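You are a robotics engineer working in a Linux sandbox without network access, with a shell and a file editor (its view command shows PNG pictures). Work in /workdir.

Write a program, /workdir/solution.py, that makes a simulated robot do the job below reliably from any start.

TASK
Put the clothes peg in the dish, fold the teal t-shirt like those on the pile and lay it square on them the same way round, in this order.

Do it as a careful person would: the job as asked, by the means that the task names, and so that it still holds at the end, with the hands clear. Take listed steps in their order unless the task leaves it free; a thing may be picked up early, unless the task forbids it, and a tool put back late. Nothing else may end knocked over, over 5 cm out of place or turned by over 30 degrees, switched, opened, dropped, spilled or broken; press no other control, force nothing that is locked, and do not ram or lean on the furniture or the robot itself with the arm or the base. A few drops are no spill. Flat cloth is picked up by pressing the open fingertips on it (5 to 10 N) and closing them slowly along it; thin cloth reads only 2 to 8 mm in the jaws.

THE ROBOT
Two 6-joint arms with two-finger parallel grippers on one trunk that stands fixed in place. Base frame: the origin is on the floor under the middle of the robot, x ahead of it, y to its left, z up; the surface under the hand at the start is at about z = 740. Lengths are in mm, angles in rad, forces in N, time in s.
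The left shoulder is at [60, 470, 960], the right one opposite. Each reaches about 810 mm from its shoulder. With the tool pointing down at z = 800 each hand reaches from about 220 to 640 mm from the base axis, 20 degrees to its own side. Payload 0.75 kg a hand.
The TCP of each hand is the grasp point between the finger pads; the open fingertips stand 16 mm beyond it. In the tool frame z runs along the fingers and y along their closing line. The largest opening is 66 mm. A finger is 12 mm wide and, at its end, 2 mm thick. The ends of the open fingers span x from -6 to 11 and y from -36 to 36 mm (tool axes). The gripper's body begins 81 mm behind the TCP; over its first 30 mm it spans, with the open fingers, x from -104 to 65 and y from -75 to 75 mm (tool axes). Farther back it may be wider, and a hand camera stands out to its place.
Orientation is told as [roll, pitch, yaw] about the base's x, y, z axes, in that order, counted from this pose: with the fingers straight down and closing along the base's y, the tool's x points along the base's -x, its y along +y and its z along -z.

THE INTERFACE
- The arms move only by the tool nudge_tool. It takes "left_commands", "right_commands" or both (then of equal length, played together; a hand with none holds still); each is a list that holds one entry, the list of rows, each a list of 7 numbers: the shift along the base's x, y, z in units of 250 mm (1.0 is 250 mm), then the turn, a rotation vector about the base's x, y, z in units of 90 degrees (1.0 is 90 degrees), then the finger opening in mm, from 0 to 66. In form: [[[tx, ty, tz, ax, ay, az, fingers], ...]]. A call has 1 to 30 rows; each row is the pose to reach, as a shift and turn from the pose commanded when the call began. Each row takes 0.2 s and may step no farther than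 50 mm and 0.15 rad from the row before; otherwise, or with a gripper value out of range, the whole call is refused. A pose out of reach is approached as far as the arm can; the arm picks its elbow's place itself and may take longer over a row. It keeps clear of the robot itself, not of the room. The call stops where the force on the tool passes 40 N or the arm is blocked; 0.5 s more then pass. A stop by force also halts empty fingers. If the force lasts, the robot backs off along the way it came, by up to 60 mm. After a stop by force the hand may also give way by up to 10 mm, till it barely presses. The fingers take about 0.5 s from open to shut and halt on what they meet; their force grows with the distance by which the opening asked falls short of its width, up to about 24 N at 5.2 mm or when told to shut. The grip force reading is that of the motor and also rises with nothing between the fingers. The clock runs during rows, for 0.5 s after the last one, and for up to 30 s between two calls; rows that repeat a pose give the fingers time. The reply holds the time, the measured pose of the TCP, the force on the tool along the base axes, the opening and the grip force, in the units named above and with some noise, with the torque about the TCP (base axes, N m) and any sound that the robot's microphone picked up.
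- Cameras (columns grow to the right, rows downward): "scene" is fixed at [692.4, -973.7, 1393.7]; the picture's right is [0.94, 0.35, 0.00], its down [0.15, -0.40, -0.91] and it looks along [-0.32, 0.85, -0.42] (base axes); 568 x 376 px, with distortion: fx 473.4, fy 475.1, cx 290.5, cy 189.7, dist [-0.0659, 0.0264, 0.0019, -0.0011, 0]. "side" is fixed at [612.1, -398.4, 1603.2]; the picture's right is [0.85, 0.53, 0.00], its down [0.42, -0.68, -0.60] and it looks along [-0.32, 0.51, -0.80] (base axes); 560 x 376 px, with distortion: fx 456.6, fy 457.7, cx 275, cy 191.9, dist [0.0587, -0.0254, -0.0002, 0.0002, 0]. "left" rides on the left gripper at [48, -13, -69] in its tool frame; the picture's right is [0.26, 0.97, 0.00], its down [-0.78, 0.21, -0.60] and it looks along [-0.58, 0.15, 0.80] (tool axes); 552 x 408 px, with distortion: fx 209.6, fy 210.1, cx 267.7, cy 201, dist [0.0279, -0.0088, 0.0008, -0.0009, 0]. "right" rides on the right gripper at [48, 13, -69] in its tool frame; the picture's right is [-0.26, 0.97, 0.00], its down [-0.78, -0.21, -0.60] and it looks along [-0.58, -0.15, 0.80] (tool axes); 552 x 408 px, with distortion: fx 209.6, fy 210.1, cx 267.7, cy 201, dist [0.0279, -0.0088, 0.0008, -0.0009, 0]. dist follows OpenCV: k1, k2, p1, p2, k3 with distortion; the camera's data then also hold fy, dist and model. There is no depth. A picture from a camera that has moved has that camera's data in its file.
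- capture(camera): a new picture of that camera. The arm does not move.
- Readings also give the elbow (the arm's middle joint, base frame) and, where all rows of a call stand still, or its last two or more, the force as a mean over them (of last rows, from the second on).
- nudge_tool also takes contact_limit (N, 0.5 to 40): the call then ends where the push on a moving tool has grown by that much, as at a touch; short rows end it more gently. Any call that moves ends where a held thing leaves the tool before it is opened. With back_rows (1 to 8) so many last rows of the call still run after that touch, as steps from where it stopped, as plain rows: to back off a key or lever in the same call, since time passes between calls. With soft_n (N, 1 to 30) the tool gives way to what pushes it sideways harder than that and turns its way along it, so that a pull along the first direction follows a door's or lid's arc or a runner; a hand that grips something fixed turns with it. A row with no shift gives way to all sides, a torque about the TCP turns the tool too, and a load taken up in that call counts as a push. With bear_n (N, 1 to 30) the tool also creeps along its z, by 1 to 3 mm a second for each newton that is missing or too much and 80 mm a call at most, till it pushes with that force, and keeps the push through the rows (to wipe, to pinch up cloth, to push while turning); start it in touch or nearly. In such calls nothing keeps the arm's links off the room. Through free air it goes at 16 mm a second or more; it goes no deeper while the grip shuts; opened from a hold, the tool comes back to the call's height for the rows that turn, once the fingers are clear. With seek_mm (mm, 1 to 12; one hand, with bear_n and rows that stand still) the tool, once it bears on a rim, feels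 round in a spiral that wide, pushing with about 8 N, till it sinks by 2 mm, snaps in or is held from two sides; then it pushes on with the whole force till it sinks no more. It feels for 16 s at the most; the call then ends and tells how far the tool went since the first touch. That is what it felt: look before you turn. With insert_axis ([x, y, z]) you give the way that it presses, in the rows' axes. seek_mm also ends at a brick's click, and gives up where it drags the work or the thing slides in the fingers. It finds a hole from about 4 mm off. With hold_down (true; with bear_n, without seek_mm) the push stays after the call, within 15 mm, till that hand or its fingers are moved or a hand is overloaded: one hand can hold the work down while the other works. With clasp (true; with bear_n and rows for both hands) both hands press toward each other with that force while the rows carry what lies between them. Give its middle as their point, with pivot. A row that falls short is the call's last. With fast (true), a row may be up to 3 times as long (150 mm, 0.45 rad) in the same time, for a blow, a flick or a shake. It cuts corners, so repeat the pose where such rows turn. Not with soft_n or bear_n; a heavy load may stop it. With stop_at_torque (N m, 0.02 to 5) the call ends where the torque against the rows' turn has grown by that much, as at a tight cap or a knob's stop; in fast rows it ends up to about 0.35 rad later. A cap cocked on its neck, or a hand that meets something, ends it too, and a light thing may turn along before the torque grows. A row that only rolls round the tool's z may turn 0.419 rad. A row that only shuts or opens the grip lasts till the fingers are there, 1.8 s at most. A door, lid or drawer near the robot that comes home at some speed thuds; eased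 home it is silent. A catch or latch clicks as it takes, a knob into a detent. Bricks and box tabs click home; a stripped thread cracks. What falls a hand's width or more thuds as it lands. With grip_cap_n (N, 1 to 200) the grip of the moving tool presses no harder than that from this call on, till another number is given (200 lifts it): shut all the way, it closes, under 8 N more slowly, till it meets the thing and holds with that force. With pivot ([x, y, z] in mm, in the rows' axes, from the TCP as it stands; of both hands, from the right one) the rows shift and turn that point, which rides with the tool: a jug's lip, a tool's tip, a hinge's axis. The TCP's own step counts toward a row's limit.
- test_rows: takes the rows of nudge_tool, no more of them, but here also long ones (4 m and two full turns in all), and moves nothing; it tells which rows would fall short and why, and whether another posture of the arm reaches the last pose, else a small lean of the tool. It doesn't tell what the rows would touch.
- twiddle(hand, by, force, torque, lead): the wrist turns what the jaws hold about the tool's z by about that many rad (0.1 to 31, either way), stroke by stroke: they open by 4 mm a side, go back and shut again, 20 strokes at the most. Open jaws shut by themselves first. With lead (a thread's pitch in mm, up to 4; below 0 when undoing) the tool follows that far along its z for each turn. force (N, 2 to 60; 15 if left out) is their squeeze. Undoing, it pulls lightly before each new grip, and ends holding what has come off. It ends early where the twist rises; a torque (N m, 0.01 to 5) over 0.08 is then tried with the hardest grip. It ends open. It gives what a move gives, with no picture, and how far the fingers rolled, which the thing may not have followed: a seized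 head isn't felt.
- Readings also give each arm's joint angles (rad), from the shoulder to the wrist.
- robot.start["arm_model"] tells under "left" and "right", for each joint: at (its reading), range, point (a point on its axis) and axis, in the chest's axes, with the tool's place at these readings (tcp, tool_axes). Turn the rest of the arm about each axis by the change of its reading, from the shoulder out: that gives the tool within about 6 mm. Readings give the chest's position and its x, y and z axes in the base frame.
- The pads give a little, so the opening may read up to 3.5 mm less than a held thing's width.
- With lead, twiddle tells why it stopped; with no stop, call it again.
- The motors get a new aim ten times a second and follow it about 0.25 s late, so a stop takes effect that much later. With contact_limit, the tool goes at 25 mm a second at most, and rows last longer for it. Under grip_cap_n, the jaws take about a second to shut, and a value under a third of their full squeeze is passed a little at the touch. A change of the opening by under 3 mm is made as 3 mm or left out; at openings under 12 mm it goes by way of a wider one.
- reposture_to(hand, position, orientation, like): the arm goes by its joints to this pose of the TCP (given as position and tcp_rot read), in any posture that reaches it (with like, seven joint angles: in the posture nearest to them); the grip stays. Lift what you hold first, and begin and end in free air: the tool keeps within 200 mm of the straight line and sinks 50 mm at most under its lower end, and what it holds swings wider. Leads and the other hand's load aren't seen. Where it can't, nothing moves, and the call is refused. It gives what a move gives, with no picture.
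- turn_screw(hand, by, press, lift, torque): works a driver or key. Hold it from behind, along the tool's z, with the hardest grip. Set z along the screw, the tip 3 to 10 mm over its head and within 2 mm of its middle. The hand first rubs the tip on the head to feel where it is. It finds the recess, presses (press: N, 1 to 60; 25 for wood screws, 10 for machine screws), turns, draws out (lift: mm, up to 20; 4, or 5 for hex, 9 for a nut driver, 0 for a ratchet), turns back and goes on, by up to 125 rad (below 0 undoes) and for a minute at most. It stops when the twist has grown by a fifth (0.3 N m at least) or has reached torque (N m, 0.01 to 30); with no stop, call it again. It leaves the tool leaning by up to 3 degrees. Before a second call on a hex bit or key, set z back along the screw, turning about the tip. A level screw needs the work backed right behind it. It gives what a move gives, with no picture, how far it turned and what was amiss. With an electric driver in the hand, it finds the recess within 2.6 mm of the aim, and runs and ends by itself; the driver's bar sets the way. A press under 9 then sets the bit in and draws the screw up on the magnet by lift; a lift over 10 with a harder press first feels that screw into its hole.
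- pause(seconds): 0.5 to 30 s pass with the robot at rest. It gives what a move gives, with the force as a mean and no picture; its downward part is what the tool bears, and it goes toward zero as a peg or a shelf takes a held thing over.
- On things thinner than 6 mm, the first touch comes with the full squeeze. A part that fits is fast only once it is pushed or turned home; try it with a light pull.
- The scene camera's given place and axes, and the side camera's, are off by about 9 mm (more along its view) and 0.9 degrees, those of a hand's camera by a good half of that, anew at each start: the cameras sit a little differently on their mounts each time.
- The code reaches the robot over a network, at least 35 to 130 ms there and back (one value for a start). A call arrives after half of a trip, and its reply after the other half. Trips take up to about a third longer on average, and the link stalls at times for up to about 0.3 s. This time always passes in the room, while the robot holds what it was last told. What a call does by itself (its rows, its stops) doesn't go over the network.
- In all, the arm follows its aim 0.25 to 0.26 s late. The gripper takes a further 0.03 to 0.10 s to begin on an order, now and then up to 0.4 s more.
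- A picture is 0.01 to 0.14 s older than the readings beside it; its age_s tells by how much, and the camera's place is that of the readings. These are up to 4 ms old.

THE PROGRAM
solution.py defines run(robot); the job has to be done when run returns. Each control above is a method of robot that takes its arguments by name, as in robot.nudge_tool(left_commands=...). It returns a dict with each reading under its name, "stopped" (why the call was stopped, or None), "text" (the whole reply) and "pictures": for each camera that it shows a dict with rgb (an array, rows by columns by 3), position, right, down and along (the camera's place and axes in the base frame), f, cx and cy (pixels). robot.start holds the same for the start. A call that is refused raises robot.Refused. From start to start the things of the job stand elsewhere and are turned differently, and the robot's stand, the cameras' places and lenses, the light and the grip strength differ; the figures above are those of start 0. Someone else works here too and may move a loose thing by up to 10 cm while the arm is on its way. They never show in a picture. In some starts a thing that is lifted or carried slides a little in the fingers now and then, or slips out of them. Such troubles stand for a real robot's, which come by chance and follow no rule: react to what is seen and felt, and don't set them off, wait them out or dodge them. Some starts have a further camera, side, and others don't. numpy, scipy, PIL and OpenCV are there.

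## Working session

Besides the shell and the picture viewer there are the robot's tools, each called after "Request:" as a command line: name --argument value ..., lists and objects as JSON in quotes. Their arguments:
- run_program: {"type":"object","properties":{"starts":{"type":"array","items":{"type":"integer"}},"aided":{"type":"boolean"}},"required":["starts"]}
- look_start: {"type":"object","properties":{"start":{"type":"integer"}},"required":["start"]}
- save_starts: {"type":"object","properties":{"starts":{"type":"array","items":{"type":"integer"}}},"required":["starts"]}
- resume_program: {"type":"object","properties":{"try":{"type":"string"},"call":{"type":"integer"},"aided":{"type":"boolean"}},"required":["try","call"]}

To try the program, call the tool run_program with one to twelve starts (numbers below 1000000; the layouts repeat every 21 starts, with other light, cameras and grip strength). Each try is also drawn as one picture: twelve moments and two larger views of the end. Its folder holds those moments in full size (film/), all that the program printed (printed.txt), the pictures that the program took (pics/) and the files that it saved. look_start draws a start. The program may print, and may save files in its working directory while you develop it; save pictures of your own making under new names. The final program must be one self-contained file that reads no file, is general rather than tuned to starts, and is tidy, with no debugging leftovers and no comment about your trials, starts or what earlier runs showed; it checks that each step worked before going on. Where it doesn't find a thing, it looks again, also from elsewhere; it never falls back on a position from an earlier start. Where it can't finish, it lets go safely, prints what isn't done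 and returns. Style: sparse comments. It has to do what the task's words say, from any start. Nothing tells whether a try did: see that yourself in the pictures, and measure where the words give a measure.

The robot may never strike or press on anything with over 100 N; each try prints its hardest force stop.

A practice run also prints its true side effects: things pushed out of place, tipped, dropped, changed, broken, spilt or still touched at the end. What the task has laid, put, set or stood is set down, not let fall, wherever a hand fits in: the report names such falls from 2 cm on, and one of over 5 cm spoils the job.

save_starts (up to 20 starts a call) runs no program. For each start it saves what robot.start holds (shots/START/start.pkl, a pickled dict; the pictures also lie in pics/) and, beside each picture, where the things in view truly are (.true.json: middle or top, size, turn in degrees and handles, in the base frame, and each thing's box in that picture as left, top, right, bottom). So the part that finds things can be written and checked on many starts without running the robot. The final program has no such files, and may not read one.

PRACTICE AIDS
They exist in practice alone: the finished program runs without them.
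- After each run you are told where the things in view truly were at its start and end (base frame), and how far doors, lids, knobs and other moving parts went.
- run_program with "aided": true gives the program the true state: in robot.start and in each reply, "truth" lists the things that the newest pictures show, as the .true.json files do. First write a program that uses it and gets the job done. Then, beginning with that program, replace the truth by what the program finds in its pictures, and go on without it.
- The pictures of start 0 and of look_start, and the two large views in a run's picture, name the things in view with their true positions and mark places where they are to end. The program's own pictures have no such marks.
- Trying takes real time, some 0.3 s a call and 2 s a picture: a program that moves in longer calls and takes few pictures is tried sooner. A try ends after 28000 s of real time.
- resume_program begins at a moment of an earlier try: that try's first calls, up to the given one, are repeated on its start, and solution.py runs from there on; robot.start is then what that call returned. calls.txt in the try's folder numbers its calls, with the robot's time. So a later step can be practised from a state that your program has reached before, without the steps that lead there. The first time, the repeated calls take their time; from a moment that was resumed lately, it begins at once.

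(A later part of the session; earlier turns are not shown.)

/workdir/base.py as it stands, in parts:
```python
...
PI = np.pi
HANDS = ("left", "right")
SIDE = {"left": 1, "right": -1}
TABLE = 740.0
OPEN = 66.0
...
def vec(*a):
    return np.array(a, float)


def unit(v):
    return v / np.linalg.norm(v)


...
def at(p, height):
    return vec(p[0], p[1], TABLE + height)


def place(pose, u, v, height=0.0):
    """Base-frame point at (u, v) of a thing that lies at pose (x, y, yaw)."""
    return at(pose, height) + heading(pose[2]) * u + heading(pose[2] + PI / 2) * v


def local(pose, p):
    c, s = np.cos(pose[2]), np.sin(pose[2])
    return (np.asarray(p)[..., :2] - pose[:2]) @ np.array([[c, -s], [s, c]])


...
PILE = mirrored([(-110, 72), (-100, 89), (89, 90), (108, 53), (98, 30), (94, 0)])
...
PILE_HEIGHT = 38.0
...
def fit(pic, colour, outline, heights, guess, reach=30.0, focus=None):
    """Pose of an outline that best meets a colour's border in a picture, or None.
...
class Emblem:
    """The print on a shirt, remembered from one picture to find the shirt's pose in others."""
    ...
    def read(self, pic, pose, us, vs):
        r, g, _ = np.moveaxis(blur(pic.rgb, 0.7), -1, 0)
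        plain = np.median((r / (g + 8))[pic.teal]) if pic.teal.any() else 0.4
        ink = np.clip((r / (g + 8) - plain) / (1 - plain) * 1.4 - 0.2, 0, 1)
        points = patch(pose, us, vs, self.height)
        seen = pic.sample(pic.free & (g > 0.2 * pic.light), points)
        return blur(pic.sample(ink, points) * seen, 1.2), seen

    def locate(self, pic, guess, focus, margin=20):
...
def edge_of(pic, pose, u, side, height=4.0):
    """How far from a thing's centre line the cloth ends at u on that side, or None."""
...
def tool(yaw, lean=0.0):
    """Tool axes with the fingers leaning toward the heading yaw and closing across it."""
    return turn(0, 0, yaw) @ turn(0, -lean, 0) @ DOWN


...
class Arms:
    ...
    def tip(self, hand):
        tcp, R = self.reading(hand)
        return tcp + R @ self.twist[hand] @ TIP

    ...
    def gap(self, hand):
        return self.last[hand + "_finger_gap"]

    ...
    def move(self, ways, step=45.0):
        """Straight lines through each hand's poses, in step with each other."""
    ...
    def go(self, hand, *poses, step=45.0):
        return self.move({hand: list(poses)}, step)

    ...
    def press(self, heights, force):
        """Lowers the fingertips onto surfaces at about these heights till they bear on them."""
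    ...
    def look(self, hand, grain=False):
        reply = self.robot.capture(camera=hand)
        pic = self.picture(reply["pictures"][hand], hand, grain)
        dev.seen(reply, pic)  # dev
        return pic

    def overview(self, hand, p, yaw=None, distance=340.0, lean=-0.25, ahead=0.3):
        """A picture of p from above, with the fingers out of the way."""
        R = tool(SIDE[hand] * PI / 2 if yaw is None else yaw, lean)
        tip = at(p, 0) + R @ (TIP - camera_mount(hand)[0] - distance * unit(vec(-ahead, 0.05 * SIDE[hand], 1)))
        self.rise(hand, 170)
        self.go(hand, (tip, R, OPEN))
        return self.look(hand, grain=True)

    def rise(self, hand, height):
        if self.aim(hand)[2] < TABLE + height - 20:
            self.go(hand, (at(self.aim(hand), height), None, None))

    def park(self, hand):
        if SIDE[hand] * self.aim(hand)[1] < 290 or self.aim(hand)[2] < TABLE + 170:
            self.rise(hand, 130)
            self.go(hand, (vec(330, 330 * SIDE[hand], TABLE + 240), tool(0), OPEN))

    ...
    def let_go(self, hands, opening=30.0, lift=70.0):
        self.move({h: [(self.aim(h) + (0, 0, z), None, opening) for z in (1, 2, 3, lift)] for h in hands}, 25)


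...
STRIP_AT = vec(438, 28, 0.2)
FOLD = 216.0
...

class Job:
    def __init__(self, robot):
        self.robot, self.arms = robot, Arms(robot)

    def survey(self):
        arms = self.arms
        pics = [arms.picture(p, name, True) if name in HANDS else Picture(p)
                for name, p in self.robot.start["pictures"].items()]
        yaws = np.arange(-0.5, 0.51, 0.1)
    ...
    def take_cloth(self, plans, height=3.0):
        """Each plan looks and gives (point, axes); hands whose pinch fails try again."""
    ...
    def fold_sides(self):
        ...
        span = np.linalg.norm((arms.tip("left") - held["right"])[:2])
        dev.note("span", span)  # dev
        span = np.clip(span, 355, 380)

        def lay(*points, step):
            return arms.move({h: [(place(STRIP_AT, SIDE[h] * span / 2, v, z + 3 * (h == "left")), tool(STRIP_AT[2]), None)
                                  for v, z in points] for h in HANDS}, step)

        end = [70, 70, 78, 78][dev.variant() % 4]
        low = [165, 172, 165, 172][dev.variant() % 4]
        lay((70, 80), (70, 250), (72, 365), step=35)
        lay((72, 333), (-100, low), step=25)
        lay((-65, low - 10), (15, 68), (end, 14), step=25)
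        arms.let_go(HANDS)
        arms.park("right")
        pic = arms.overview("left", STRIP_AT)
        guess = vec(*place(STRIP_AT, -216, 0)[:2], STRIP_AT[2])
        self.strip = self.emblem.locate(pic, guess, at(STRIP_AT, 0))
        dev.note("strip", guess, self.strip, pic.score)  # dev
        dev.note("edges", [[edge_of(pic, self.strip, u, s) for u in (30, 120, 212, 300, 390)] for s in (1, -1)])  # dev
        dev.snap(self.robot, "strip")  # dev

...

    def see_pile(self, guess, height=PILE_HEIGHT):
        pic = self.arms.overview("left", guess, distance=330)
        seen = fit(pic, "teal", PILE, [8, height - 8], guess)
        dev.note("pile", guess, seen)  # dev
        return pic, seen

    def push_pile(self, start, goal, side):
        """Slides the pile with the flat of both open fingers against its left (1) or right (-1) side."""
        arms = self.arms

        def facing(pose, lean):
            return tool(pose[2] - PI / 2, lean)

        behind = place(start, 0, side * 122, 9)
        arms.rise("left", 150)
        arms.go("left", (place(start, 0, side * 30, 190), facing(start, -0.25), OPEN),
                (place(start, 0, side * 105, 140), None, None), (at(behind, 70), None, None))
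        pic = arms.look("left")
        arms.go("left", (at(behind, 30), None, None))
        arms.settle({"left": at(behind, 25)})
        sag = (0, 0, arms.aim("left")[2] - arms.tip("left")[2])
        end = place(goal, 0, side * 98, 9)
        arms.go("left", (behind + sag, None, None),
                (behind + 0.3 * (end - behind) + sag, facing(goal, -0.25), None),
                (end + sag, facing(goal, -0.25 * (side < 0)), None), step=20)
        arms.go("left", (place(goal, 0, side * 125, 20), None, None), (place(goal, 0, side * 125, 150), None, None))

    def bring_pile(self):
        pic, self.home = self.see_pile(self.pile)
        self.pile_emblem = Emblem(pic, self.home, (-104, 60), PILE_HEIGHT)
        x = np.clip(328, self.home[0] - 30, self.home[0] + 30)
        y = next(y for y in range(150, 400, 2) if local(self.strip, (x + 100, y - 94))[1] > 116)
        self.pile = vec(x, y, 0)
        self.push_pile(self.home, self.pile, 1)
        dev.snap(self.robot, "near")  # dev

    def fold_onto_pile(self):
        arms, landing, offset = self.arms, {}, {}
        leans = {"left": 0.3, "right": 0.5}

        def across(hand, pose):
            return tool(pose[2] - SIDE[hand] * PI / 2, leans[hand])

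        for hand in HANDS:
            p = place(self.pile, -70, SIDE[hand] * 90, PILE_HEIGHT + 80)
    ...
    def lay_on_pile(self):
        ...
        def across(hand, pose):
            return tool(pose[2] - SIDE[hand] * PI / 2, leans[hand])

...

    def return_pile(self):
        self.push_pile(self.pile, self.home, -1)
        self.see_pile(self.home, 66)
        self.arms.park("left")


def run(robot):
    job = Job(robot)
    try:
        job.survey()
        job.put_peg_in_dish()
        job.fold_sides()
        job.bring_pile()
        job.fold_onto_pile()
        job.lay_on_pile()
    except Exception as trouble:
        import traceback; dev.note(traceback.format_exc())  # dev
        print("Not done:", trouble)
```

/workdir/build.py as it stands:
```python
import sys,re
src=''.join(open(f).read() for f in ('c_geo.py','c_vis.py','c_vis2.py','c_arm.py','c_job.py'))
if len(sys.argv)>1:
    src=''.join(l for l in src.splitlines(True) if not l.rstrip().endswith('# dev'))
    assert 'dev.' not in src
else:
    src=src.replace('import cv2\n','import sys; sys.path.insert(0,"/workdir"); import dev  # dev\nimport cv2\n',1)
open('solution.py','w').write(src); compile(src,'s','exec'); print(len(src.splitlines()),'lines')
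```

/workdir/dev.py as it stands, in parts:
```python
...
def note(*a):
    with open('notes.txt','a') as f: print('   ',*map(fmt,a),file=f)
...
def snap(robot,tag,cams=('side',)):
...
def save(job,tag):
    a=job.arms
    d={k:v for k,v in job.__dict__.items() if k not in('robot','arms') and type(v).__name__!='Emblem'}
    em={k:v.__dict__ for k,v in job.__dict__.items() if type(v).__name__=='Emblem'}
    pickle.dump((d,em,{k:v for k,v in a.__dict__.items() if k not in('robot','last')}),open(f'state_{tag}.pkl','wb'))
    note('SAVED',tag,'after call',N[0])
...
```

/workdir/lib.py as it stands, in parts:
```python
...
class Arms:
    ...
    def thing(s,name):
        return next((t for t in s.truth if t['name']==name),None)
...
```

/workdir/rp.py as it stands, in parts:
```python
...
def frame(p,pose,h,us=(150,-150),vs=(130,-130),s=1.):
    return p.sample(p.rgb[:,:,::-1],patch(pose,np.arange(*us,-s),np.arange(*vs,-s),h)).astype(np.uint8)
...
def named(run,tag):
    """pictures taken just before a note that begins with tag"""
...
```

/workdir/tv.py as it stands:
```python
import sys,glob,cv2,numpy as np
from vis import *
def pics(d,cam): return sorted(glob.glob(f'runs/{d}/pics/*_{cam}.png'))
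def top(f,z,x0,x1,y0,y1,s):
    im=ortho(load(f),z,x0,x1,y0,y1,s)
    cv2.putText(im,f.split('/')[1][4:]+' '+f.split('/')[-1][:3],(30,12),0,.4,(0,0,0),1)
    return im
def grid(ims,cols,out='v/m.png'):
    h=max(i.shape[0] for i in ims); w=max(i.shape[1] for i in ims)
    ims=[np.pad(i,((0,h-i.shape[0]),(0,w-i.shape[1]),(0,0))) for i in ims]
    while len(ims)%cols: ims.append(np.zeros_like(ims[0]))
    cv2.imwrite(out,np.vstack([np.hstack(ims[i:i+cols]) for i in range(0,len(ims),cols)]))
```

View /workdir/v/m.png

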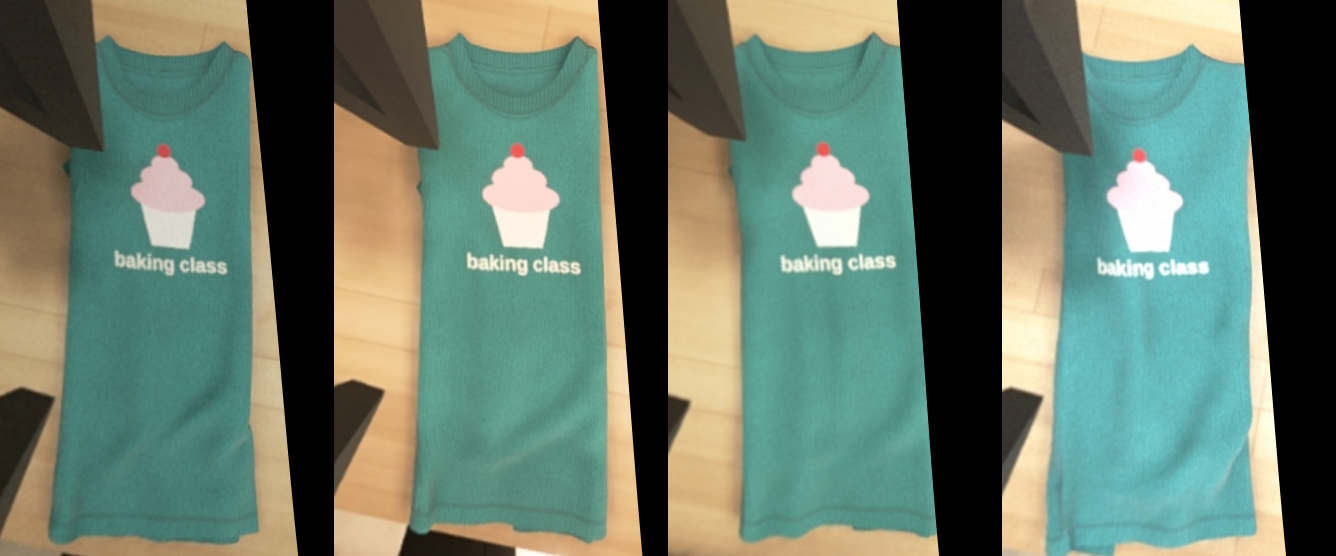

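```bash
cd /workdir && python3 - <<'E'
s=open('c_job.py').read()
a=s.index('        end = [70, 70, 78, 78]'); b=s.index('        arms.let_go(HANDS)\n        arms.park("right")\n        pic = arms.overview("left", STRIP_AT)')
s=s[:a]+'''        lay((70, 80), (70, 250), (72, 365), step=35)
        lay((72, 333), (-100, 182), step=25)
        lay((-65, 172), (15, 72), (78, 14), step=25)
'''+s[b:]
s=s.replace('z + 3 * (h == "left")','z + 0.05 * min(z, 170) * (h == "left")')
s=s.replace('pic = arms.overview("left", STRIP_AT)\n','pic = arms.overview("left", STRIP_AT, distance=400)\n')
a=s.index('    def see_pile'); b=s.index('    def fold_onto_pile')
s=s[:a]+'''    def see_pile(self, guess, height=PILE_HEIGHT):
        pic = self.arms.overview("left", guess, distance=360, ahead=0.33)
        seen = fit(pic, "teal", PILE, [8, height - 8], guess)
        dev.note("pile", guess, seen)  # dev
        return pic, seen

    def push_pile(self, start, goal, side):
        """Slides the pile with both open fingers against its left (1) or right (-1) side."""
        arms = self.arms

        def facing(pose, lean):
            return tool(pose[2] - side * PI / 2, lean)

        # On the left, the hand first leans in to keep clear of the wall.
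        lean = -0.2 if side > 0 else 0.2
        arms.rise("left", 150)
        arms.go("left", (place(start, 0, side * 30, 190), facing(start, lean), OPEN),
                (place(start, 0, side * 95, 150), None, None), (place(start, 0, side * 112, 85), None, None))
        edge = edge_of(arms.look("left"), start, 0, side, 6)
        dev.note("edge", edge)  # dev
        edge = 89 if edge is None else np.clip(edge, 65, 115)
        behind = place(start, 0, side * (edge + 26))
        arms.go("left", (at(behind, 70), None, None), (at(behind, 18), None, None), step=25)
        arms.press({"left": 0}, 4)
        height = np.clip(arms.tip("left")[2] - TABLE, -8, 8) + 10
        end = place(goal, 0, side * (edge + 4))
        arms.go("left", (at(behind, height), None, None),
                (at(behind + 50 * unit(end - behind), height), facing(start, 0.2), None),
                (at(end, height), facing(goal, 0.2), None), step=16)
        arms.go("left", (place(goal, 0, side * (edge + 35), 25), None, None),
                (place(goal, 0, side * (edge + 35), 150), None, None))

    def bring_pile(self):
        pic, self.home = self.see_pile(self.pile)
        self.pile_emblem = Emblem(pic, self.home, (-104, 60), PILE_HEIGHT)
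        x = np.clip(325, self.home[0] - 30, self.home[0] + 30)
        y = next(y for y in range(150, 400, 2) if local(self.strip, (x + 100, y - 94))[1] > 116)
        self.pile = vec(x, y, 0)
        self.push_pile(self.home, self.pile, 1)
        dev.snap(self.robot, "near")  # dev

'''+s[b:]
a=s.index('    def fold_onto_pile'); b=s.index('    def return_pile')
s=s[:a]+'''    def sight_landing(self):
        """The pile as each hand sees it from where it is to let go."""
        arms, seen = self.arms, []
        for hand in HANDS:
            p = place(self.pile, -70, SIDE[hand] * 90, PILE_HEIGHT + 80)
            arms.rise(hand, 150)
            arms.go(hand, (p, across(hand, self.pile, 0.4), OPEN))
            pic = arms.look(hand)
            seen.append(self.pile_emblem.locate(pic, self.pile, place(self.pile, -90, SIDE[hand] * 70), 25))
            dev.note("landing", hand, self.pile, seen[-1], pic.score)  # dev
            arms.go(hand, (place(self.strip, FOLD, SIDE[hand] * 180, 150), across(hand, self.strip, 0.4), OPEN))
        self.pile = np.mean(seen, 0)
        dev.save(self, "near")  # dev

    def fold_onto_pile(self, inset=24, leans=(0.4, 0.4), carry=(1.0, 1.2), end=(0.4, 0.6), way=None):
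        arms, along = self.arms, {}
        leans, carry, end = (dict(zip(HANDS, a)) for a in (leans, carry, end))

        def middle_plan(hand):
            def plan(attempt):
                side = SIDE[hand]
                arms.go(hand, (place(self.strip, FOLD, side * 100, 85), across(hand, self.strip, leans[hand]), OPEN))
                pic = arms.look(hand)
                self.emblem.height = 14
                seen = self.emblem.locate(pic, self.strip, place(self.strip, FOLD, side * 70))
                edge = edge_of(pic, seen, FOLD, side)
                dev.note("middle", hand, place(seen, FOLD, 0), seen[2], pic.score, edge)  # dev
                along[hand] = seen
                return place(seen, FOLD, side * (edge - inset)), across(hand, self.strip, leans[hand])
            return plan

        held = self.take_cloth({h: middle_plan(h) for h in HANDS}, 7)
        off = {h: local(along[h], held[h])[0] - FOLD for h in HANDS}
        half = np.linalg.norm(held["left"] - held["right"]) / 2
        dev.note("off", off, half, [arms.gap(h) for h in HANDS])  # dev

        def over(h, u, z, f=0.0):
            return place(self.pile, u + off[h], SIDE[h] * half, z), across(h, self.pile, carry[h] * (1 - f) + end[h] * f), None

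        arms.move({h: [(at(held[h], 90), None, None), (at(held[h], 180), across(h, self.strip, carry[h]), None),
                       (at(held[h], 260), None, None)] for h in HANDS}, 40)
        dev.corners(self, "up", self.strip[2])  # dev
        arms.move({h: [(at((held[h] + over(h, 175, 0)[0]) / 2, 260), None, None), over(h, 160, 255), over(h, 150, 215)]
                   for h in HANDS}, 40)
        dev.corners(self, "hang", self.pile[2])  # dev
        way = way or [(110, 205), (20, 150), (-45, 100, 0.5), (-85, 62, 1)]
        arms.move({h: [over(h, *w) for w in way[:2]] for h in HANDS}, 25)
        dev.corners(self, "mid", self.pile[2])  # dev
        arms.move({h: [over(h, *w) for w in way[2:]] for h in HANDS}, 25)
        arms.let_go(HANDS)
        arms.move({h: [(place(self.pile, 0, SIDE[h] * 200, 200), None, OPEN)] for h in HANDS})
        arms.park("right")
        pic, seen = self.see_pile(self.pile, 66)
        dev.corners(self, "laid")  # dev

'''+s[b:]
s=s.replace('''class Job:''','''def across(hand, pose, lean):
    """Tool axes for a hand that reaches in from its own side of a thing."""
    return tool(pose[2] - SIDE[hand] * PI / 2, lean)


class Job:''')
s=s.replace('''        job.fold_onto_pile()
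        job.lay_on_pile()
''','''        job.sight_landing()
        job.fold_onto_pile()
        job.return_pile()
        dev.corners(job, "end")  # dev
''')
open('c_job.py','w').write(s)
open('dev.py','a').write('''
def corners(job,tag,yaw=None):
    import cv2
    from base import local,vec,HANDS
    robot,arms=job.robot,job.arms
    r=robot.capture(camera='side' if 'side' in robot.start['pictures'] or job.__dict__.get('has_side') else 'scene'); N[0]+=1
    p=next(iter(r['pictures'].values()))
    cv2.imwrite(f'snap_{tag}.png',np.asarray(p['rgb'])[:,:,::-1])
    T=r.get('truth',[]); t=[t for t in T if t['name']=='teal t-shirt']
    if not t: return
    t=t[0]; P=sorted([t for t in T if t['name'].startswith('folded')],key=lambda t:-t['centre'][2])
    if yaw is None:
        if not P: return
        pose=vec(*P[0]['centre'][:2],np.radians(P[0]['yaw']+90))
    else: pose=vec(*((arms.tip('left')+arms.tip('right'))/2)[:2],yaw)
    note('C',tag,[[*local(pose,vec(*c)),c[2]-740] for c in t['own_corners']+[t['neck']]],t['top_z'],[arms.gap(h) for h in HANDS], [[*q['centre'][:2],q['yaw']+90] for q in P] if yaw is None else '')
''')
E
python3 build.py && cp solution.py base.py; cat shots/0/*side*.true.json | head -c 2500
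```

```text
952 linescat: 'shots/0/*side*.true.json': No such file or directory
```

Request:
run_program --starts '[0,25,43,65]' --aided true

```text
start 0: the program ran to its end; ended at 187 s after 109 calls; force stops 0; side effects: none; picture: runs/016_start0/film.png
truly, at the start (base frame, mm): clothes peg middle [393.0, -178.0, 748.0], turned 162.0 degrees; class dish top [545.0, 460.0, 745.0], turned -90.0 degrees; teal t-shirt middle [468.0, 90.0, 742.0], its own corners (two of the hem, then the upper outer ends) [[237.0, 257.0, 742.0], [237.0, -76.0, 742.0], [583.0, -162.0, 743.0], [583.0, 342.0, 743.0]], the middle of its top edge [671.0, 90.0, 742.0], 100% lying open; folded teal t-shirt middle [361.0, 442.0, 771.0], turned -84.0 degrees; folded teal t-shirt middle [361.0, 448.0, 750.0], turned -87.0 degrees; dish middle [545.0, 460.0, 755.0], turned -90.0 degrees; napkin middle [440.0, -330.0, 755.0], its own corners [[436.0, -238.0, 741.0], [396.0, -324.0, 741.0], [435.0, -487.0, 741.0], [569.0, -301.0, 741.0]], 31% lying open; flavour card middle [255.0, -410.0, 773.0], turned -90.0 degrees
truly, at the end (base frame, mm): clothes peg middle [535.0, 451.0, 753.0], turned 89.0 degrees; class dish top [542.0, 461.0, 745.0], turned -89.0 degrees; teal t-shirt middle [345.0, 462.0, 794.0], its own corners (two of the hem, then the upper outer ends) [[446.0, 508.0, 789.0], [455.0, 423.0, 786.0], [390.0, 451.0, 788.0], [404.0, 434.0, 802.0]], the middle of its top edge [450.0, 485.0, 786.0], 28% lying open; folded teal t-shirt middle [353.0, 462.0, 771.0], turned -85.0 degrees; flavour card middle [255.0, -410.0, 773.0], turned -90.0 degrees; folded teal t-shirt middle [359.0, 462.0, 750.0], turned -85.0 degrees; napkin middle [440.0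, -330.0, 755.0], its own corners [[436.0, -238.0, 741.0], [396.0, -324.0, 741.0], [435.0, -487.0, 741.0], [569.0, -301.0, 741.0]], 31% lying open; iced petit four middle [277.0, -530.0, 764.0], turned -96.0 degrees; dish middle [542.0, 461.0, 755.0], turned -89.0 degrees; iced petit four middle [277.0, -607.0, 763.0], turned -92.0 degrees; door lever middle [39.0, 672.0, 1021.0], turned to -0.0 degrees (shut 0.0, open 40.0); sample plate middle [277.0, -645.0, 743.0], turned -90.0 degrees; iced petit four middle [277.0, -684.0, 763.0], turned -86.0 degrees
truly, parts that move: door lever turns from 0 (shut) to 40 (open) degrees: -0 at the start, -0 to -0 on the way, -0 at the end

start 25: the program ran to its end; ended at 197 s after 109 calls; force stops 0; side effects: none; picture: runs/016_start25/film.png
truly, at the start (base frame, mm): clothes peg middle [334.0, -112.0, 748.0], turned 7.0 degrees; class dish top [545.0, 460.0, 745.0], turned -90.0 degrees; teal t-shirt middle [468.0, 90.0, 742.0], its own corners (two of the hem, then the upper outer ends) [[237.0, 257.0, 742.0], [237.0, -76.0, 742.0], [583.0, -162.0, 743.0], [583.0, 342.0, 743.0]], the middle of its top edge [671.0, 90.0, 742.0], 100% lying open; folded teal t-shirt middle [363.0, 433.0, 771.0], turned -85.0 degrees; folded teal t-shirt middle [364.0, 439.0, 750.0], turned -88.0 degrees; dish middle [545.0, 460.0, 755.0], turned -90.0 degrees; napkin middle [440.0, -330.0, 755.0], its own corners [[436.0, -238.0, 741.0], [396.0, -324.0, 741.0], [435.0, -487.0, 741.0], [569.0, -301.0, 741.0]], 31% lying open; door lever middle [39.0, 672.0, 1021.0], turned to -0.0 degrees (shut 0.0, open 40.0)
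truly, at the end (base frame, mm): clothes peg middle [532.0, 445.0, 753.0], turned -87.0 degrees; class dish top [537.0, 461.0, 745.0], turned -86.0 degrees; teal t-shirt middle [345.0, 459.0, 793.0], its own corners (two of the hem, then the upper outer ends) [[433.0, 514.0, 789.0], [445.0, 397.0, 786.0], [409.0, 451.0, 786.0], [418.0, 455.0, 794.0]], the middle of its top edge [454.0, 491.0, 783.0], 30% lying open; folded teal t-shirt middle [353.0, 449.0, 771.0], turned -82.0 degrees; flavour card middle [255.0, -410.0, 773.0], turned -90.0 degrees; folded teal t-shirt middle [359.0, 448.0, 750.0], turned -84.0 degrees; napkin middle [440.0, -330.0, 755.0], its own corners [[436.0, -238.0, 741.0], [396.0, -324.0, 741.0], [435.0, -487.0, 741.0], [569.0, -301.0, 741.0]], 31% lying open; iced petit four middle [277.0, -530.0, 764.0], turned -96.0 degrees; dish middle [537.0, 461.0, 755.0], turned -86.0 degrees; iced petit four middle [277.0, -607.0, 763.0], turned -92.0 degrees; door lever middle [39.0, 672.0, 1021.0], turned to -0.0 degrees (shut 0.0, open 40.0); sample plate middle [277.0, -645.0, 743.0], turned -90.0 degrees; iced petit four middle [277.0, -684.0, 763.0], turned -86.0 degrees
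truly, parts that move: door lever turns from 0 (shut) to 40 (open) degrees: -0 at the start, -0 to -0 on the way, -0 at the end

start 43: the program ran to its end; ended at 160 s after 94 calls; force stops 1, the hardest at 40 N; side effects: none; picture: runs/016_start43/film.png
truly, at the start (base frame, mm): clothes peg middle [304.0, -147.0, 748.0], turned 124.0 degrees; class dish top [495.0, 460.0, 745.0], turned -90.0 degrees; teal t-shirt middle [418.0, 90.0, 742.0], its own corners (two of the hem, then the upper outer ends) [[187.0, 257.0, 742.0], [187.0, -76.0, 742.0], [533.0, -162.0, 743.0], [533.0, 342.0, 743.0]], the middle of its top edge [621.0, 90.0, 742.0], 100% lying open; folded teal t-shirt middle [309.0, 442.0, 771.0], turned -86.0 degrees; folded teal t-shirt middle [310.0, 447.0, 750.0], turned -89.0 degrees; dish middle [495.0, 460.0, 755.0], turned -90.0 degrees
truly, at the end (base frame, mm): clothes peg middle [490.0, 452.0, 753.0], turned 86.0 degrees; class dish top [496.0, 460.0, 745.0], turned -89.0 degrees; teal t-shirt middle [317.0, 451.0, 795.0], its own corners (two of the hem, then the upper outer ends) [[420.0, 526.0, 797.0], [414.0, 389.0, 788.0], [373.0, 472.0, 788.0], [367.0, 429.0, 801.0]], the middle of its top edge [415.0, 473.0, 800.0], 28% lying open; folded teal t-shirt middle [320.0, 438.0, 771.0], turned -89.0 degrees; napkin middle [390.0, -330.0, 755.0], its own corners [[386.0, -238.0, 741.0], [346.0, -324.0, 741.0], [385.0, -487.0, 741.0], [519.0, -301.0, 741.0]], 31% lying open; folded teal t-shirt middle [323.0, 436.0, 750.0], turned -89.0 degrees; flavour card middle [205.0, -410.0, 773.0], turned -90.0 degrees; dish middle [496.0, 460.0, 755.0], turned -89.0 degrees; iced petit four middle [227.0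, -530.0, 764.0], turned -96.0 degrees; iced petit four middle [227.0, -607.0, 763.0], turned -92.0 degrees; door lever middle [-11.0, 672.0, 1021.0], turned to -0.0 degrees (shut 0.0, open 40.0); sample plate middle [227.0, -645.0, 743.0], turned -90.0 degrees; iced petit four middle [227.0, -684.0, 763.0], turned -86.0 degrees
truly, parts that move: door lever turns from 0 (shut) to 40 (open) degrees: -0 at the start, -0 to -0 on the way, -0 at the end

start 65: the program ran to its end; ended at 191 s after 111 calls; force stops 1, the hardest at 40 N; side effects: none; picture: runs/016_start65/film.png
truly, at the start (base frame, mm): clothes peg middle [289.0, -187.0, 748.0], turned 62.0 degrees; class dish top [545.0, 560.0, 745.0], turned -90.0 degrees; teal t-shirt middle [468.0, 190.0, 742.0], its own corners (two of the hem, then the upper outer ends) [[237.0, 356.0, 742.0], [237.0, 23.0, 742.0], [583.0, -63.0, 743.0], [583.0, 442.0, 743.0]], the middle of its top edge [671.0, 190.0, 742.0], 100% lying open; folded teal t-shirt middle [354.0, 548.0, 771.0], turned -87.0 degrees; napkin middle [440.0, -230.0, 755.0], its own corners [[436.0, -138.0, 741.0], [396.0, -224.0, 741.0], [434.0, -387.0, 741.0], [569.0, -201.0, 741.0]], 31% lying open; folded teal t-shirt middle [354.0, 553.0, 750.0], turned -90.0 degrees; flavour card middle [255.0, -310.0, 773.0], turned -90.0 degrees; dish middle [545.0, 560.0, 755.0], turned -90.0 degrees
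truly, at the end (base frame, mm): clothes peg middle [531.0, 547.0, 753.0], turned 86.0 degrees; class dish top [539.0, 559.0, 745.0], turned -91.0 degrees; teal t-shirt middle [360.0, 565.0, 795.0], its own corners (two of the hem, then the upper outer ends) [[472.0, 617.0, 787.0], [473.0, 536.0, 796.0], [413.0, 600.0, 790.0], [415.0, 527.0, 809.0]], the middle of its top edge [460.0, 581.0, 790.0], 27% lying open; folded teal t-shirt middle [357.0, 560.0, 771.0], turned -90.0 degrees; flavour card middle [255.0, -310.0, 773.0], turned -90.0 degrees; iced petit four middle [277.0, -430.0, 764.0], turned -96.0 degrees; folded teal t-shirt middle [356.0, 517.0, 750.0], turned -92.0 degrees; napkin middle [440.0, -230.0, 755.0], its own corners [[436.0, -141.0, 741.0], [396.0, -224.0, 741.0], [434.0, -387.0, 741.0], [569.0, -201.0, 741.0]], 31% lying open; iced petit four middle [277.0, -507.0, 763.0], turned -92.0 degrees; dish middle [539.0, 559.0, 755.0], turned -91.0 degrees; sample plate middle [277.0, -545.0, 743.0], turned -90.0 degrees; iced petit four middle [277.0, -584.0, 763.0], turned -86.0 degrees; door lever middle [39.0, 772.0, 1021.0], turned to -0.0 degrees (shut 0.0, open 40.0); iced petit four middle [277.0, -661.0, 763.0], turned -87.0 degrees
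truly, parts that move: door lever turns from 0 (shut) to 40 (open) degrees: -0 at the start, -0 to -0 on the way, -0 at the end
```

```bash
cd /workdir && for k in 0 25 43 65; do echo == $k; grep -E "middle|edge|  strip|off|landing|  pile|TRUE near pile|C |push_pile|rror" runs/016_start$k/notes.txt | cut -c1-210; done; rm -f v/m.png; cat > look1.py <<'E'
import sys
from rp import *
ims=[];b=[];c=[]
for r in sys.argv[1:]:
    p=named(r,'strip')[0]
    ims.append(frame(p,vec(438,28,.2),4,(250,-250),(190,-190),1.1))
    P=named(r,'pile'); L=[l for l in open(f'runs/{r}/notes.txt') if l.startswith('    pile')]
    for q,l,o in zip(P[1:],L[1:],(b,c)):
        pose=vec(*eval(l.split()[1])); o.append(frame(q,pose,55,(150,-150),(155,-155),.9))
grid(ims,len(ims),'v/a.png'); grid(b+c,len(ims),'v/b.png')
A,B=cv2.imread('v/a.png'),cv2.imread('v/b.png'); w=min(A.shape[1],B.shape[1]); cv2.imwrite('v/m.png',np.vstack([A[:,:w],B[:,:w]]))
E
python3 look1.py 016_start{0,25,43,65}
```

```text
== 0
    strip [226,-15,0.20] [220,13,0.14] 0.97
    edges [[None,81,84,88,149],[111,104,99,94,89]]
    pile [347,450,0.10] [350,441,0.11]
[66] push_pile<bring_pile t=112 |l 338,550,831 lag=-0,2,-6 F=1,-0,3 gap=66.1
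[67] pic left look<push_pile
    edge 88
[68] push_pile<bring_pile t=114 |l 338,553,764 lag=-0,2,-6 F=0,0,3 gap=66.1
[69] press<push_pile t=115 |l 339,559,743 lag=-2,-5,-11 F=-5,4,18 gap=65.4
[70] push_pile<bring_pile t=119 |l 321,349,757 lag=4,-3,-4 F=-4,3,2 gap=66.1
[71] push_pile<bring_pile t=120 |l 321,376,889 lag=4,1,1 F=1,-0,-4 gap=66.1
    TRUE near pile [364,243,771] 1.00
    TRUE near pile [364,249,750] -2.0
[73] sight_landing t=122 |l 256,346,861 lag=-1,-2,-3 F=5,-1,-1 gap=66.1
[74] pic left look<sight_landing
    landing left [325,254,0.00] [364,237,0.07] 0.99
[75] sight_landing t=123 |l 405,225,890 lag=3,-3,0 F=-5,4,0 gap=66.1
[76] sight_landing t=126 |r 254,158,856 lag=1,6,2 F=-5,-13,-0 gap=66.1
[77] pic right look<sight_landing
    landing right [325,254,0.00] [363,236,-0.00] 0.99
[78] sight_landing t=129 |r 458,-138,880 lag=1,4,10 F=2,2,-3 gap=66.1
    middle left [451,34,740] 0.15 0.96 83
    middle right [450,39,740] 0.11 0.98 100
    off left:0.65 right:1.27 67 [7.6,5.3]
    C up [[-36,13,43],[-41,-42,44],[-29,-19,111],[30,-41,118],[28,-10,61]] 1002 [7.2,5.3] 
    C hang [[-15,12,10],[-24,-41,11],[-20,-18,78],[35,-43,85],[39,-16,32]] 969 [7.2,4.9] 
    C mid [[116,24,11],[109,-48,13],[75,-18,59],[95,-35,55],[116,8.2,10]] 897 [7.2,4.9] 
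    pile [363,237,0.04] [354,240,0.01]
    C laid [[98,34,49],[99,-51,47],[37,-17,49],[48,-35,62],[99,11,46]] 814 [66,66] [[364,243,1.00],[364,249,-2.0]]
[101] push_pile<return_pile t=176 |l 368,131,825 lag=-1,-6,0 F=-4,7,0 gap=66.1
[102] pic left look<push_pile
    edge 66
[103] push_pile<return_pile t=178 |l 366,145,762 lag=1,-0,-4 F=-0,-1,2 gap=66.1
[104] press<push_pile t=179 |l 366,146,744 lag=1,-1,-11 F=-7,8,18 gap=66.1
[105] push_pile<return_pile t=183 |l 356,369,754 lag=2,3,1 F=5,-3,-3 gap=66.1
[106] push_pile<return_pile t=185 |l 357,344,886 lag=4,-3,4 F=1,-0,-4 gap=66.1
    pile [350,441,0.11] [350,455,0.08]
    C end [[97,38,49],[98,-48,46],[36,-14,48],[48,-32,62],[99,14,46]] 816 [66,66] [[353,462,5.0],[359,462,5.0]]
== 25
    strip [226,-15,0.20] [224,-14,0.15] 0.98
    edges [[None,88,89,95,154],[100,93,92,86,80]]
    pile [359,438,0.10] [355,435,0.08]
[66] push_pile<bring_pile t=119 |l 347,543,830 lag=-1,4,-5 F=1,-0,2 gap=66.0
[67] pic left look<push_pile
    edge 90
[68] push_pile<bring_pile t=121 |l 347,548,763 lag=-1,2,-5 F=2,0,4 gap=66.0
[69] press<push_pile t=122 |l 347,549,742 lag=-2,1,-9 F=-5,-3,22 gap=66.0
[70] push_pile<bring_pile t=126 |l 322,328,754 lag=3,-4,-3 F=-4,3,4 gap=66.0
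[71] push_pile<bring_pile t=127 |l 320,355,886 lag=5,0,4 F=-1,-1,-3 gap=66.0
    TRUE near pile [369,228,771] 1.00
    TRUE near pile [369,233,750] -1.00
[73] sight_landing t=128 |l 258,323,860 lag=-3,-3,-2 F=5,-1,-1 gap=66.0
[74] pic left look<sight_landing
    landing left [325,230,0.00] [363,236,0.03] 0.98
[75] sight_landing t=130 |l 406,202,887 lag=4,-4,3 F=-5,3,0 gap=66.0
[76] sight_landing t=133 |r 254,134,856 lag=2,6,2 F=-5,-12,-0 gap=66.0
[77] pic right look<sight_landing
    landing right [325,230,0.00] [368,230,0.04] 1.00
[78] sight_landing t=136 |r 459,-162,882 lag=6,4,8 F=-2,0,-2 gap=66.0
    middle left [431,29,740] 0.11 0.95 85
    middle right [434,21,740] 0.14 0.97 88
    off left:0.15 right:-0.93 69 [5.8,5.3]
    C up [[-7.7,17,62],[-25,-42,68],[-22,-19,109],[33,-36,106],[34,-6.1,56]] 1014 [5.5,5.3] 
    C hang [[-6.9,32,30],[-16,-43,34],[-20,-22,73],[28,-24,67],[29,2.7,25]] 979 [5.5,5.1] 
    C mid [[126,36,14],[124,-55,20],[103,-18,52],[123,-14,46],[135,13,4.0]] 906 [5.5,5.1] 
    pile [366,233,0.04] [370,225,-0.01]
    C laid [[90,47,49],[89,-60,46],[58,-12,46],[67,-9.2,54],[107,21,43]] 817 [66,66] [[369,228,1.00],[369,233,-1.00]]
[101] push_pile<return_pile t=187 |l 369,128,824 lag=1,-7,1 F=-5,7,1 gap=66.0
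[102] pic left look<push_pile
    edge 80
[103] push_pile<return_pile t=188 |l 369,128,760 lag=1,-0,-2 F=1,-1,3 gap=66.0
[104] press<push_pile t=190 |l 370,127,743 lag=0,-0,-7 F=-3,1,11 gap=65.5
[105] push_pile<return_pile t=194 |l 360,349,750 lag=2,2,2 F=4,-4,-4 gap=66.0
[106] push_pile<return_pile t=195 |l 363,324,883 lag=2,-4,7 F=1,-0,-2 gap=66.0
    pile [355,435,0.08] [351,446,0.06]
    C end [[88,53,49],[84,-64,46],[56,-5.8,46],[65,-3.1,54],[106,28,43]] 816 [66,66] [[353,449,8.0],[359,448,6.0]]
== 43
    strip [226,-15,0.20] [236,-22,0.26] 0.97
    edges [[None,88,84,83,148],[99,98,98,97,96]]
    pile [305,444,-0.00] [311,431,0.03]
[51] push_pile<bring_pile t=97 |l 308,539,830 lag=-1,4,-5 F=1,-1,2 gap=65.9
[52] pic left look<push_pile
    edge 99
[53] push_pile<bring_pile t=99 |l 308,553,763 lag=-1,3,-5 F=0,0,2 gap=65.9
[54] press<push_pile t=100 |l 310,561,743 lag=-4,-5,-10 F=-4,5,19 gap=65.9
[55] push_pile<bring_pile t=104 |l 325,381,760 lag=0,0,0 F=2,-1,0 gap=65.9 stopped in row 16 (left hand): the force on the tool passed its limit at 40 N (the readings are from after the stop); the commanded pos
[56] push_pile<bring_pile t=105 |l 321,380,884 lag=4,-2,6 F=-0,1,-4 gap=65.9
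    TRUE near pile [317,263,771] -2.0
    TRUE near pile [315,280,750] -4.0
[58] sight_landing t=106 |l 257,337,858 lag=-2,-3,-0 F=4,-0,-1 gap=65.9
[59] pic left look<sight_landing
    landing left [325,244,0.00] [318,257,-0.02] 0.99
[60] sight_landing t=108 |l 395,214,885 lag=3,-6,5 F=-4,3,-0 gap=65.9
[61] sight_landing t=111 |r 252,149,854 lag=3,5,4 F=-5,-13,-0 gap=65.9
[62] pic right look<sight_landing
    landing right [325,244,0.00] [310,282,-0.03] 0.98
[63] sight_landing t=114 |r 486,-144,890 lag=5,4,0 F=-9,-4,-0 gap=65.9
    middle left [457,21,740] 0.24 0.99 86
    middle right [453,34,740] 0.23 0.98 96
    off left:2.8 right:-2.4 63 [5.1,4.1]
    C up [[-23,54,25],[-42,-70,37],[-25,-0.10,91],[4.0,-35,99],[27,-15,54]] 1004 [5.1,4.1] 
    C hang [[-32,42,10],[-29,-60,32],[-19,9.0,58],[7.0,-26,64],[24,-6.0,22]] 968 [4.9,4.1] 
    C mid [[107,44,10],[100,-58,34],[102,19,46],[112,-21,60],[138,18,21]] 900 [4.9,4.1] 
    pile [314,269,-0.02] [320,271,0.09]
    C laid [[102,83,57],[93,-53,49],[54,31,48],[46,-12,61],[95,30,60]] 818 [66,66] [[317,263,-2.0],[315,280,-4.0]]
[86] push_pile<return_pile t=151 |l 312,163,825 lag=-0,-6,0 F=-1,2,2 gap=65.9
[87] pic left look<push_pile
    edge 89
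[88] push_pile<return_pile t=152 |l 313,158,758 lag=-1,-4,-0 F=1,-0,2 gap=65.9
[89] press<push_pile t=153 |l 313,158,742 lag=-1,-4,-4 F=-2,2,11 gap=65.9
[90] push_pile<return_pile t=157 |l 311,338,749 lag=3,0,3 F=4,-4,-4 gap=65.9
[91] push_pile<return_pile t=158 |l 313,314,883 lag=3,-6,7 F=0,1,-2 gap=65.9
    pile [311,431,0.03] [329,435,0.04]
    C end [[102,86,57],[93,-51,48],[54,33,48],[47,-9.8,61],[96,33,60]] 818 [66,66] [[320,438,1.00],[323,436,1.00]]
== 65
    strip [226,-15,0.20] [222,-13,0.21] 0.98
    edges [[None,97,89,84,145],[77,83,88,89,92]]
    pile [347,552,-0.00] [354,543,0.06]
[66] push_pile<bring_pile t=117 |l 350,651,830 lag=-2,4,-5 F=1,0,2 gap=66.0
[67] pic left look<push_pile
    edge 90
[68] push_pile<bring_pile t=119 |l 349,658,762 lag=-1,1,-4 F=0,0,3 gap=66.0
[69] press<push_pile t=120 |l 350,666,745 lag=-2,-7,-11 F=-2,4,15 gap=65.8
[70] push_pile<bring_pile t=125 |l 328,357,762 lag=0,0,0 F=2,-1,-0 gap=66.0 stopped in row 23 (left hand): the force on the tool passed its limit at 40 N (the readings are from after the stop); the commanded po
[71] push_pile<bring_pile t=127 |l 323,372,884 lag=2,-1,6 F=0,0,-3 gap=66.0
    TRUE near pile [344,247,771] 7.0
    TRUE near pile [347,265,750] 2.0
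[73] sight_landing t=128 |l 260,340,858 lag=-5,-4,-0 F=4,-1,-2 gap=66.0
[74] pic left look<sight_landing
    landing left [325,246,0.00] [344,239,0.15] 0.98
[75] sight_landing t=130 |l 392,215,885 lag=3,-6,5 F=-4,4,-0 gap=66.0
[76] sight_landing t=133 |r 253,152,852 lag=2,4,6 F=-3,-10,1 gap=66.0
[77] pic right look<sight_landing
    landing right [325,246,0.00] [344,238,0.09] 0.99
[78] sight_landing t=136 |r 468,-146,881 lag=4,3,9 F=-5,-2,-2 gap=66.0
    middle left [454,37,740] 0.18 0.92 79
    middle right [452,30,740] 0.15 0.99 87
    off left:2.2 right:2.3 64 [4.3,5.0]
    C up [[-28,37,27],[-16,-35,33],[-13,33,101],[12,-51,108],[22,5.0,58]] 1001 [4.3,5.0] 
    C hang [[-20,42,2.0],[0.88,-29,4.0],[-12,30,70],[16,-48,76],[19,1.06,29]] 971 [4.3,4.6] 
    C mid [[111,57,2.0],[133,-20,8.0],[90,48,49],[104,-28,54],[126,35,16]] 901 [4.1,4.6] 
    pile [344,239,0.12] [337,250,0.16]
    C laid [[113,49,48],[113,-32,56],[53,32,50],[55,-41,69],[100,13,51]] 824 [66,66] [[344,247,7.0],[347,265,2.0]]
[103] push_pile<return_pile t=180 |l 357,131,830 lag=-0,-3,-5 F=-2,4,2 gap=66.0
[104] pic left look<push_pile
    edge 61
[105] push_pile<return_pile t=181 |l 357,147,765 lag=-2,1,-7 F=0,-1,2 gap=66.0
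[106] press<push_pile t=182 |l 357,147,745 lag=-2,1,-14 F=0,-0,13 gap=66.0
[107] push_pile<return_pile t=188 |l 360,467,762 lag=-2,8,-8 F=4,-4,-0 gap=66.0
[108] push_pile<return_pile t=189 |l 356,443,888 lag=3,0,2 F=0,-0,-3 gap=66.0
    pile [354,543,0.06] [360,562,0.18]
    C end [[115,57,47],[116,-24,56],[56,40,50],[58,-33,69],[103,21,50]] 824 [66,66] [[357,560,0.00],[356,517,-2.0]]
```

View /workdir/v/m.png

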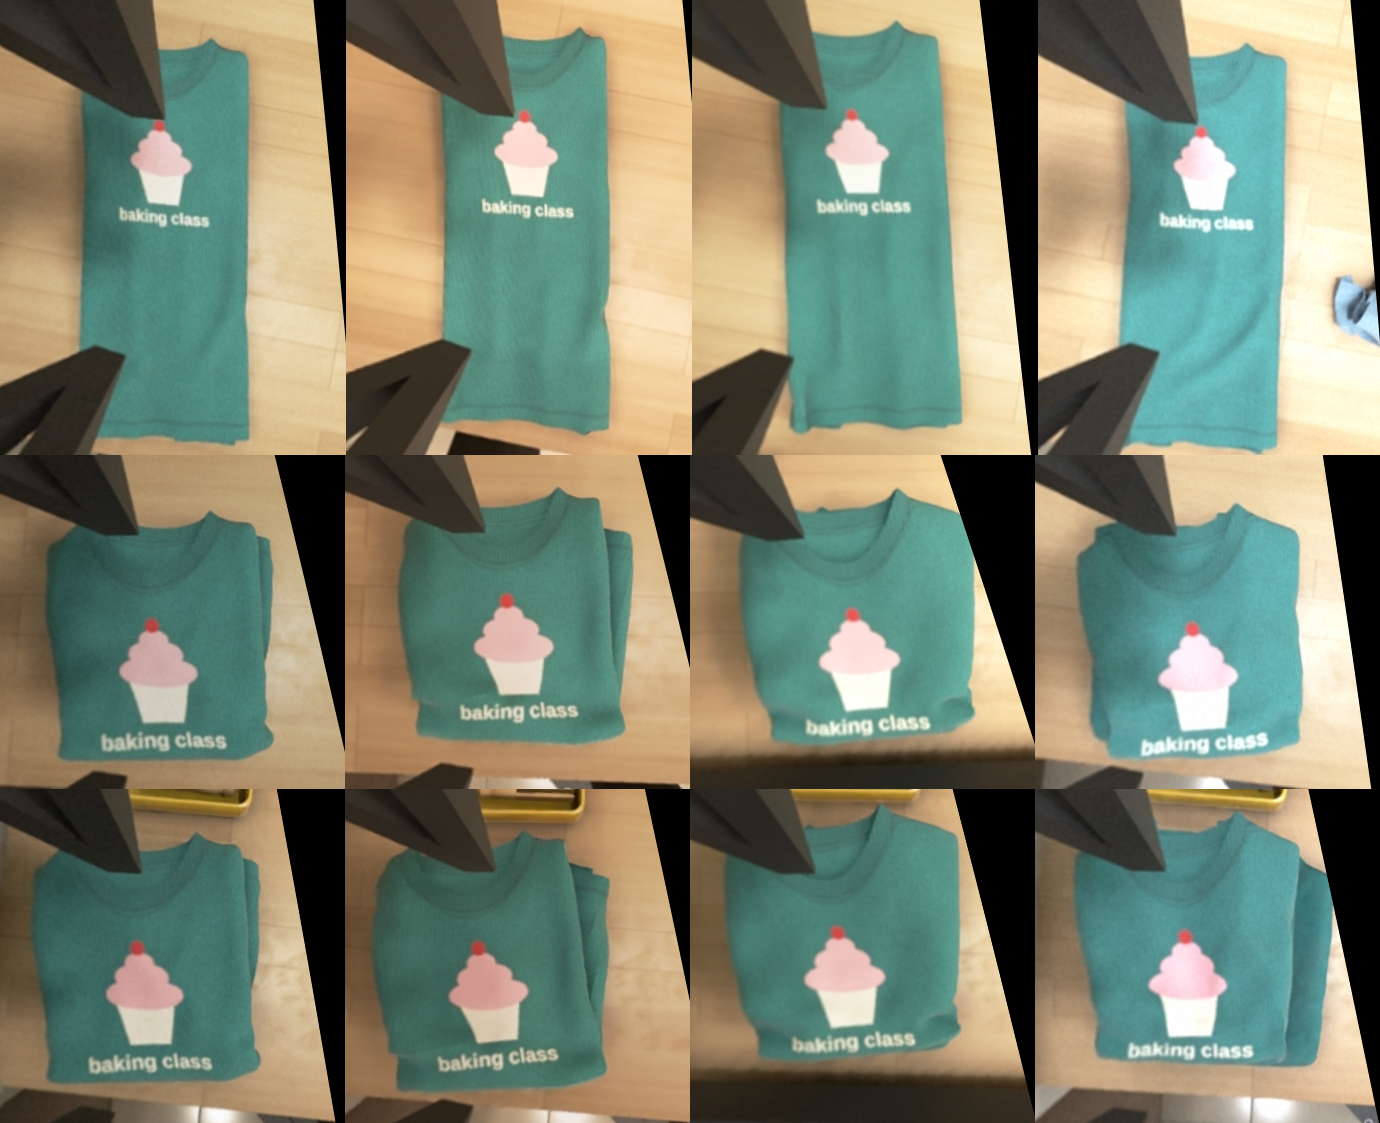

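```bash
cd /workdir && ls runs/016_start0/film; rm -f v/m.png; python3 -c "
import cv2,numpy as np
from tv import grid
ims=[]
for k in (0,25,43,65):
    f=cv2.imread(f'runs/016_start{k}/film.png'); print(f.shape)
    for t in ('laid','end'):
        i=cv2.imread(f'runs/016_start{k}/snap_{t}.png'); ims.append(cv2.resize(i[90:230,170:350] if t=='laid' else i[40:180,210:390],None,fx=2.2,fy=2.2,interpolation=cv2.INTER_CUBIC))
grid(ims[::2]+ims[1::2],4)"; grep -E "^\[(9[0-9]|8[5-9])\]" runs/016_start25/notes.txt | cut -c1-170; grep "stopped" runs/016_start43/notes.txt | cut -c80-400
```

```text
00_0s.png
01_11s.png
02_30s.png
03_42s.png
04_57s.png
05_72s.png
06_94s.png
07_106s.png
08_119s.png
09_134s.png
10_168s.png
11_187s.png
(1000, 1280, 3)
(1000, 1280, 3)
(1000, 1280, 3)
(1000, 1280, 3)
[85] press<pinch t=142 |l 424,92,744 lag=0,-2,-5 F=-5,4,9 gap=47.6 |r 442,-44,745 lag=1,2,-13 F=-7,-6,11 gap=47.8
[86] pinch<take_cloth t=161 |l 427,90,744 lag=-3,0,-5 F=-2,2,9 gap=5.8 |r 444,-41,745 lag=-1,-1,-13 F=-1,-0,9 gap=5.3
[87] pinch<take_cloth t=162 |l 421,95,774 lag=3,-5,15 F=4,-2,-5 gap=5.8 |r 437,-49,776 lag=6,7,13 F=4,2,-4 gap=5.3
[88] fold_onto_pile t=165 |l 419,88,983 lag=5,4,17 F=0,-2,-3 gap=5.5 |r 435,-41,985 lag=7,-3,15 F=0,1,-4 gap=5.3
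[90] fold_onto_pile t=168 |l 513,302,957 lag=1,5,-2 F=1,-2,2 gap=5.5 |r 509,174,952 lag=8,-5,3 F=-4,-4,2 gap=5.1
[92] fold_onto_pile t=170 |l 381,298,887 lag=3,5,3 F=6,-2,-3 gap=5.5 |r 383,163,870 lag=4,2,20 F=8,10,-4 gap=5.1
[94] fold_onto_pile t=172 |l 278,298,804 lag=0,0,-2 F=5,-1,-2 gap=5.5 |r 283,156,801 lag=0,5,1 F=-4,-11,2 gap=5.1
[95] let_go<fold_onto_pile t=174 |l 274,300,869 lag=5,-2,3 F=1,0,-5 gap=30.6 |r 282,153,849 lag=1,8,23 F=1,1,-4 gap=29.9
[96] fold_onto_pile t=176 |l 354,430,940 lag=5,3,0 F=-5,-2,-1 gap=66.0 |r 375,32,929 lag=-1,1,11 F=7,9,-1 gap=66.0
[97] park<fold_onto_pile t=179 |r 330,-327,985 lag=0,-3,-5 F=6,3,1 gap=66.0
[98] overview<see_pile t=184 |l 370,235,1003 lag=0,-4,2 F=-4,4,-2 gap=66.0
[99] pic left look<overview
ped in row 16 (left hand): the force on the tool passed its limit at 40 N (the readings are from after the stop); the commanded pose is now the me
```

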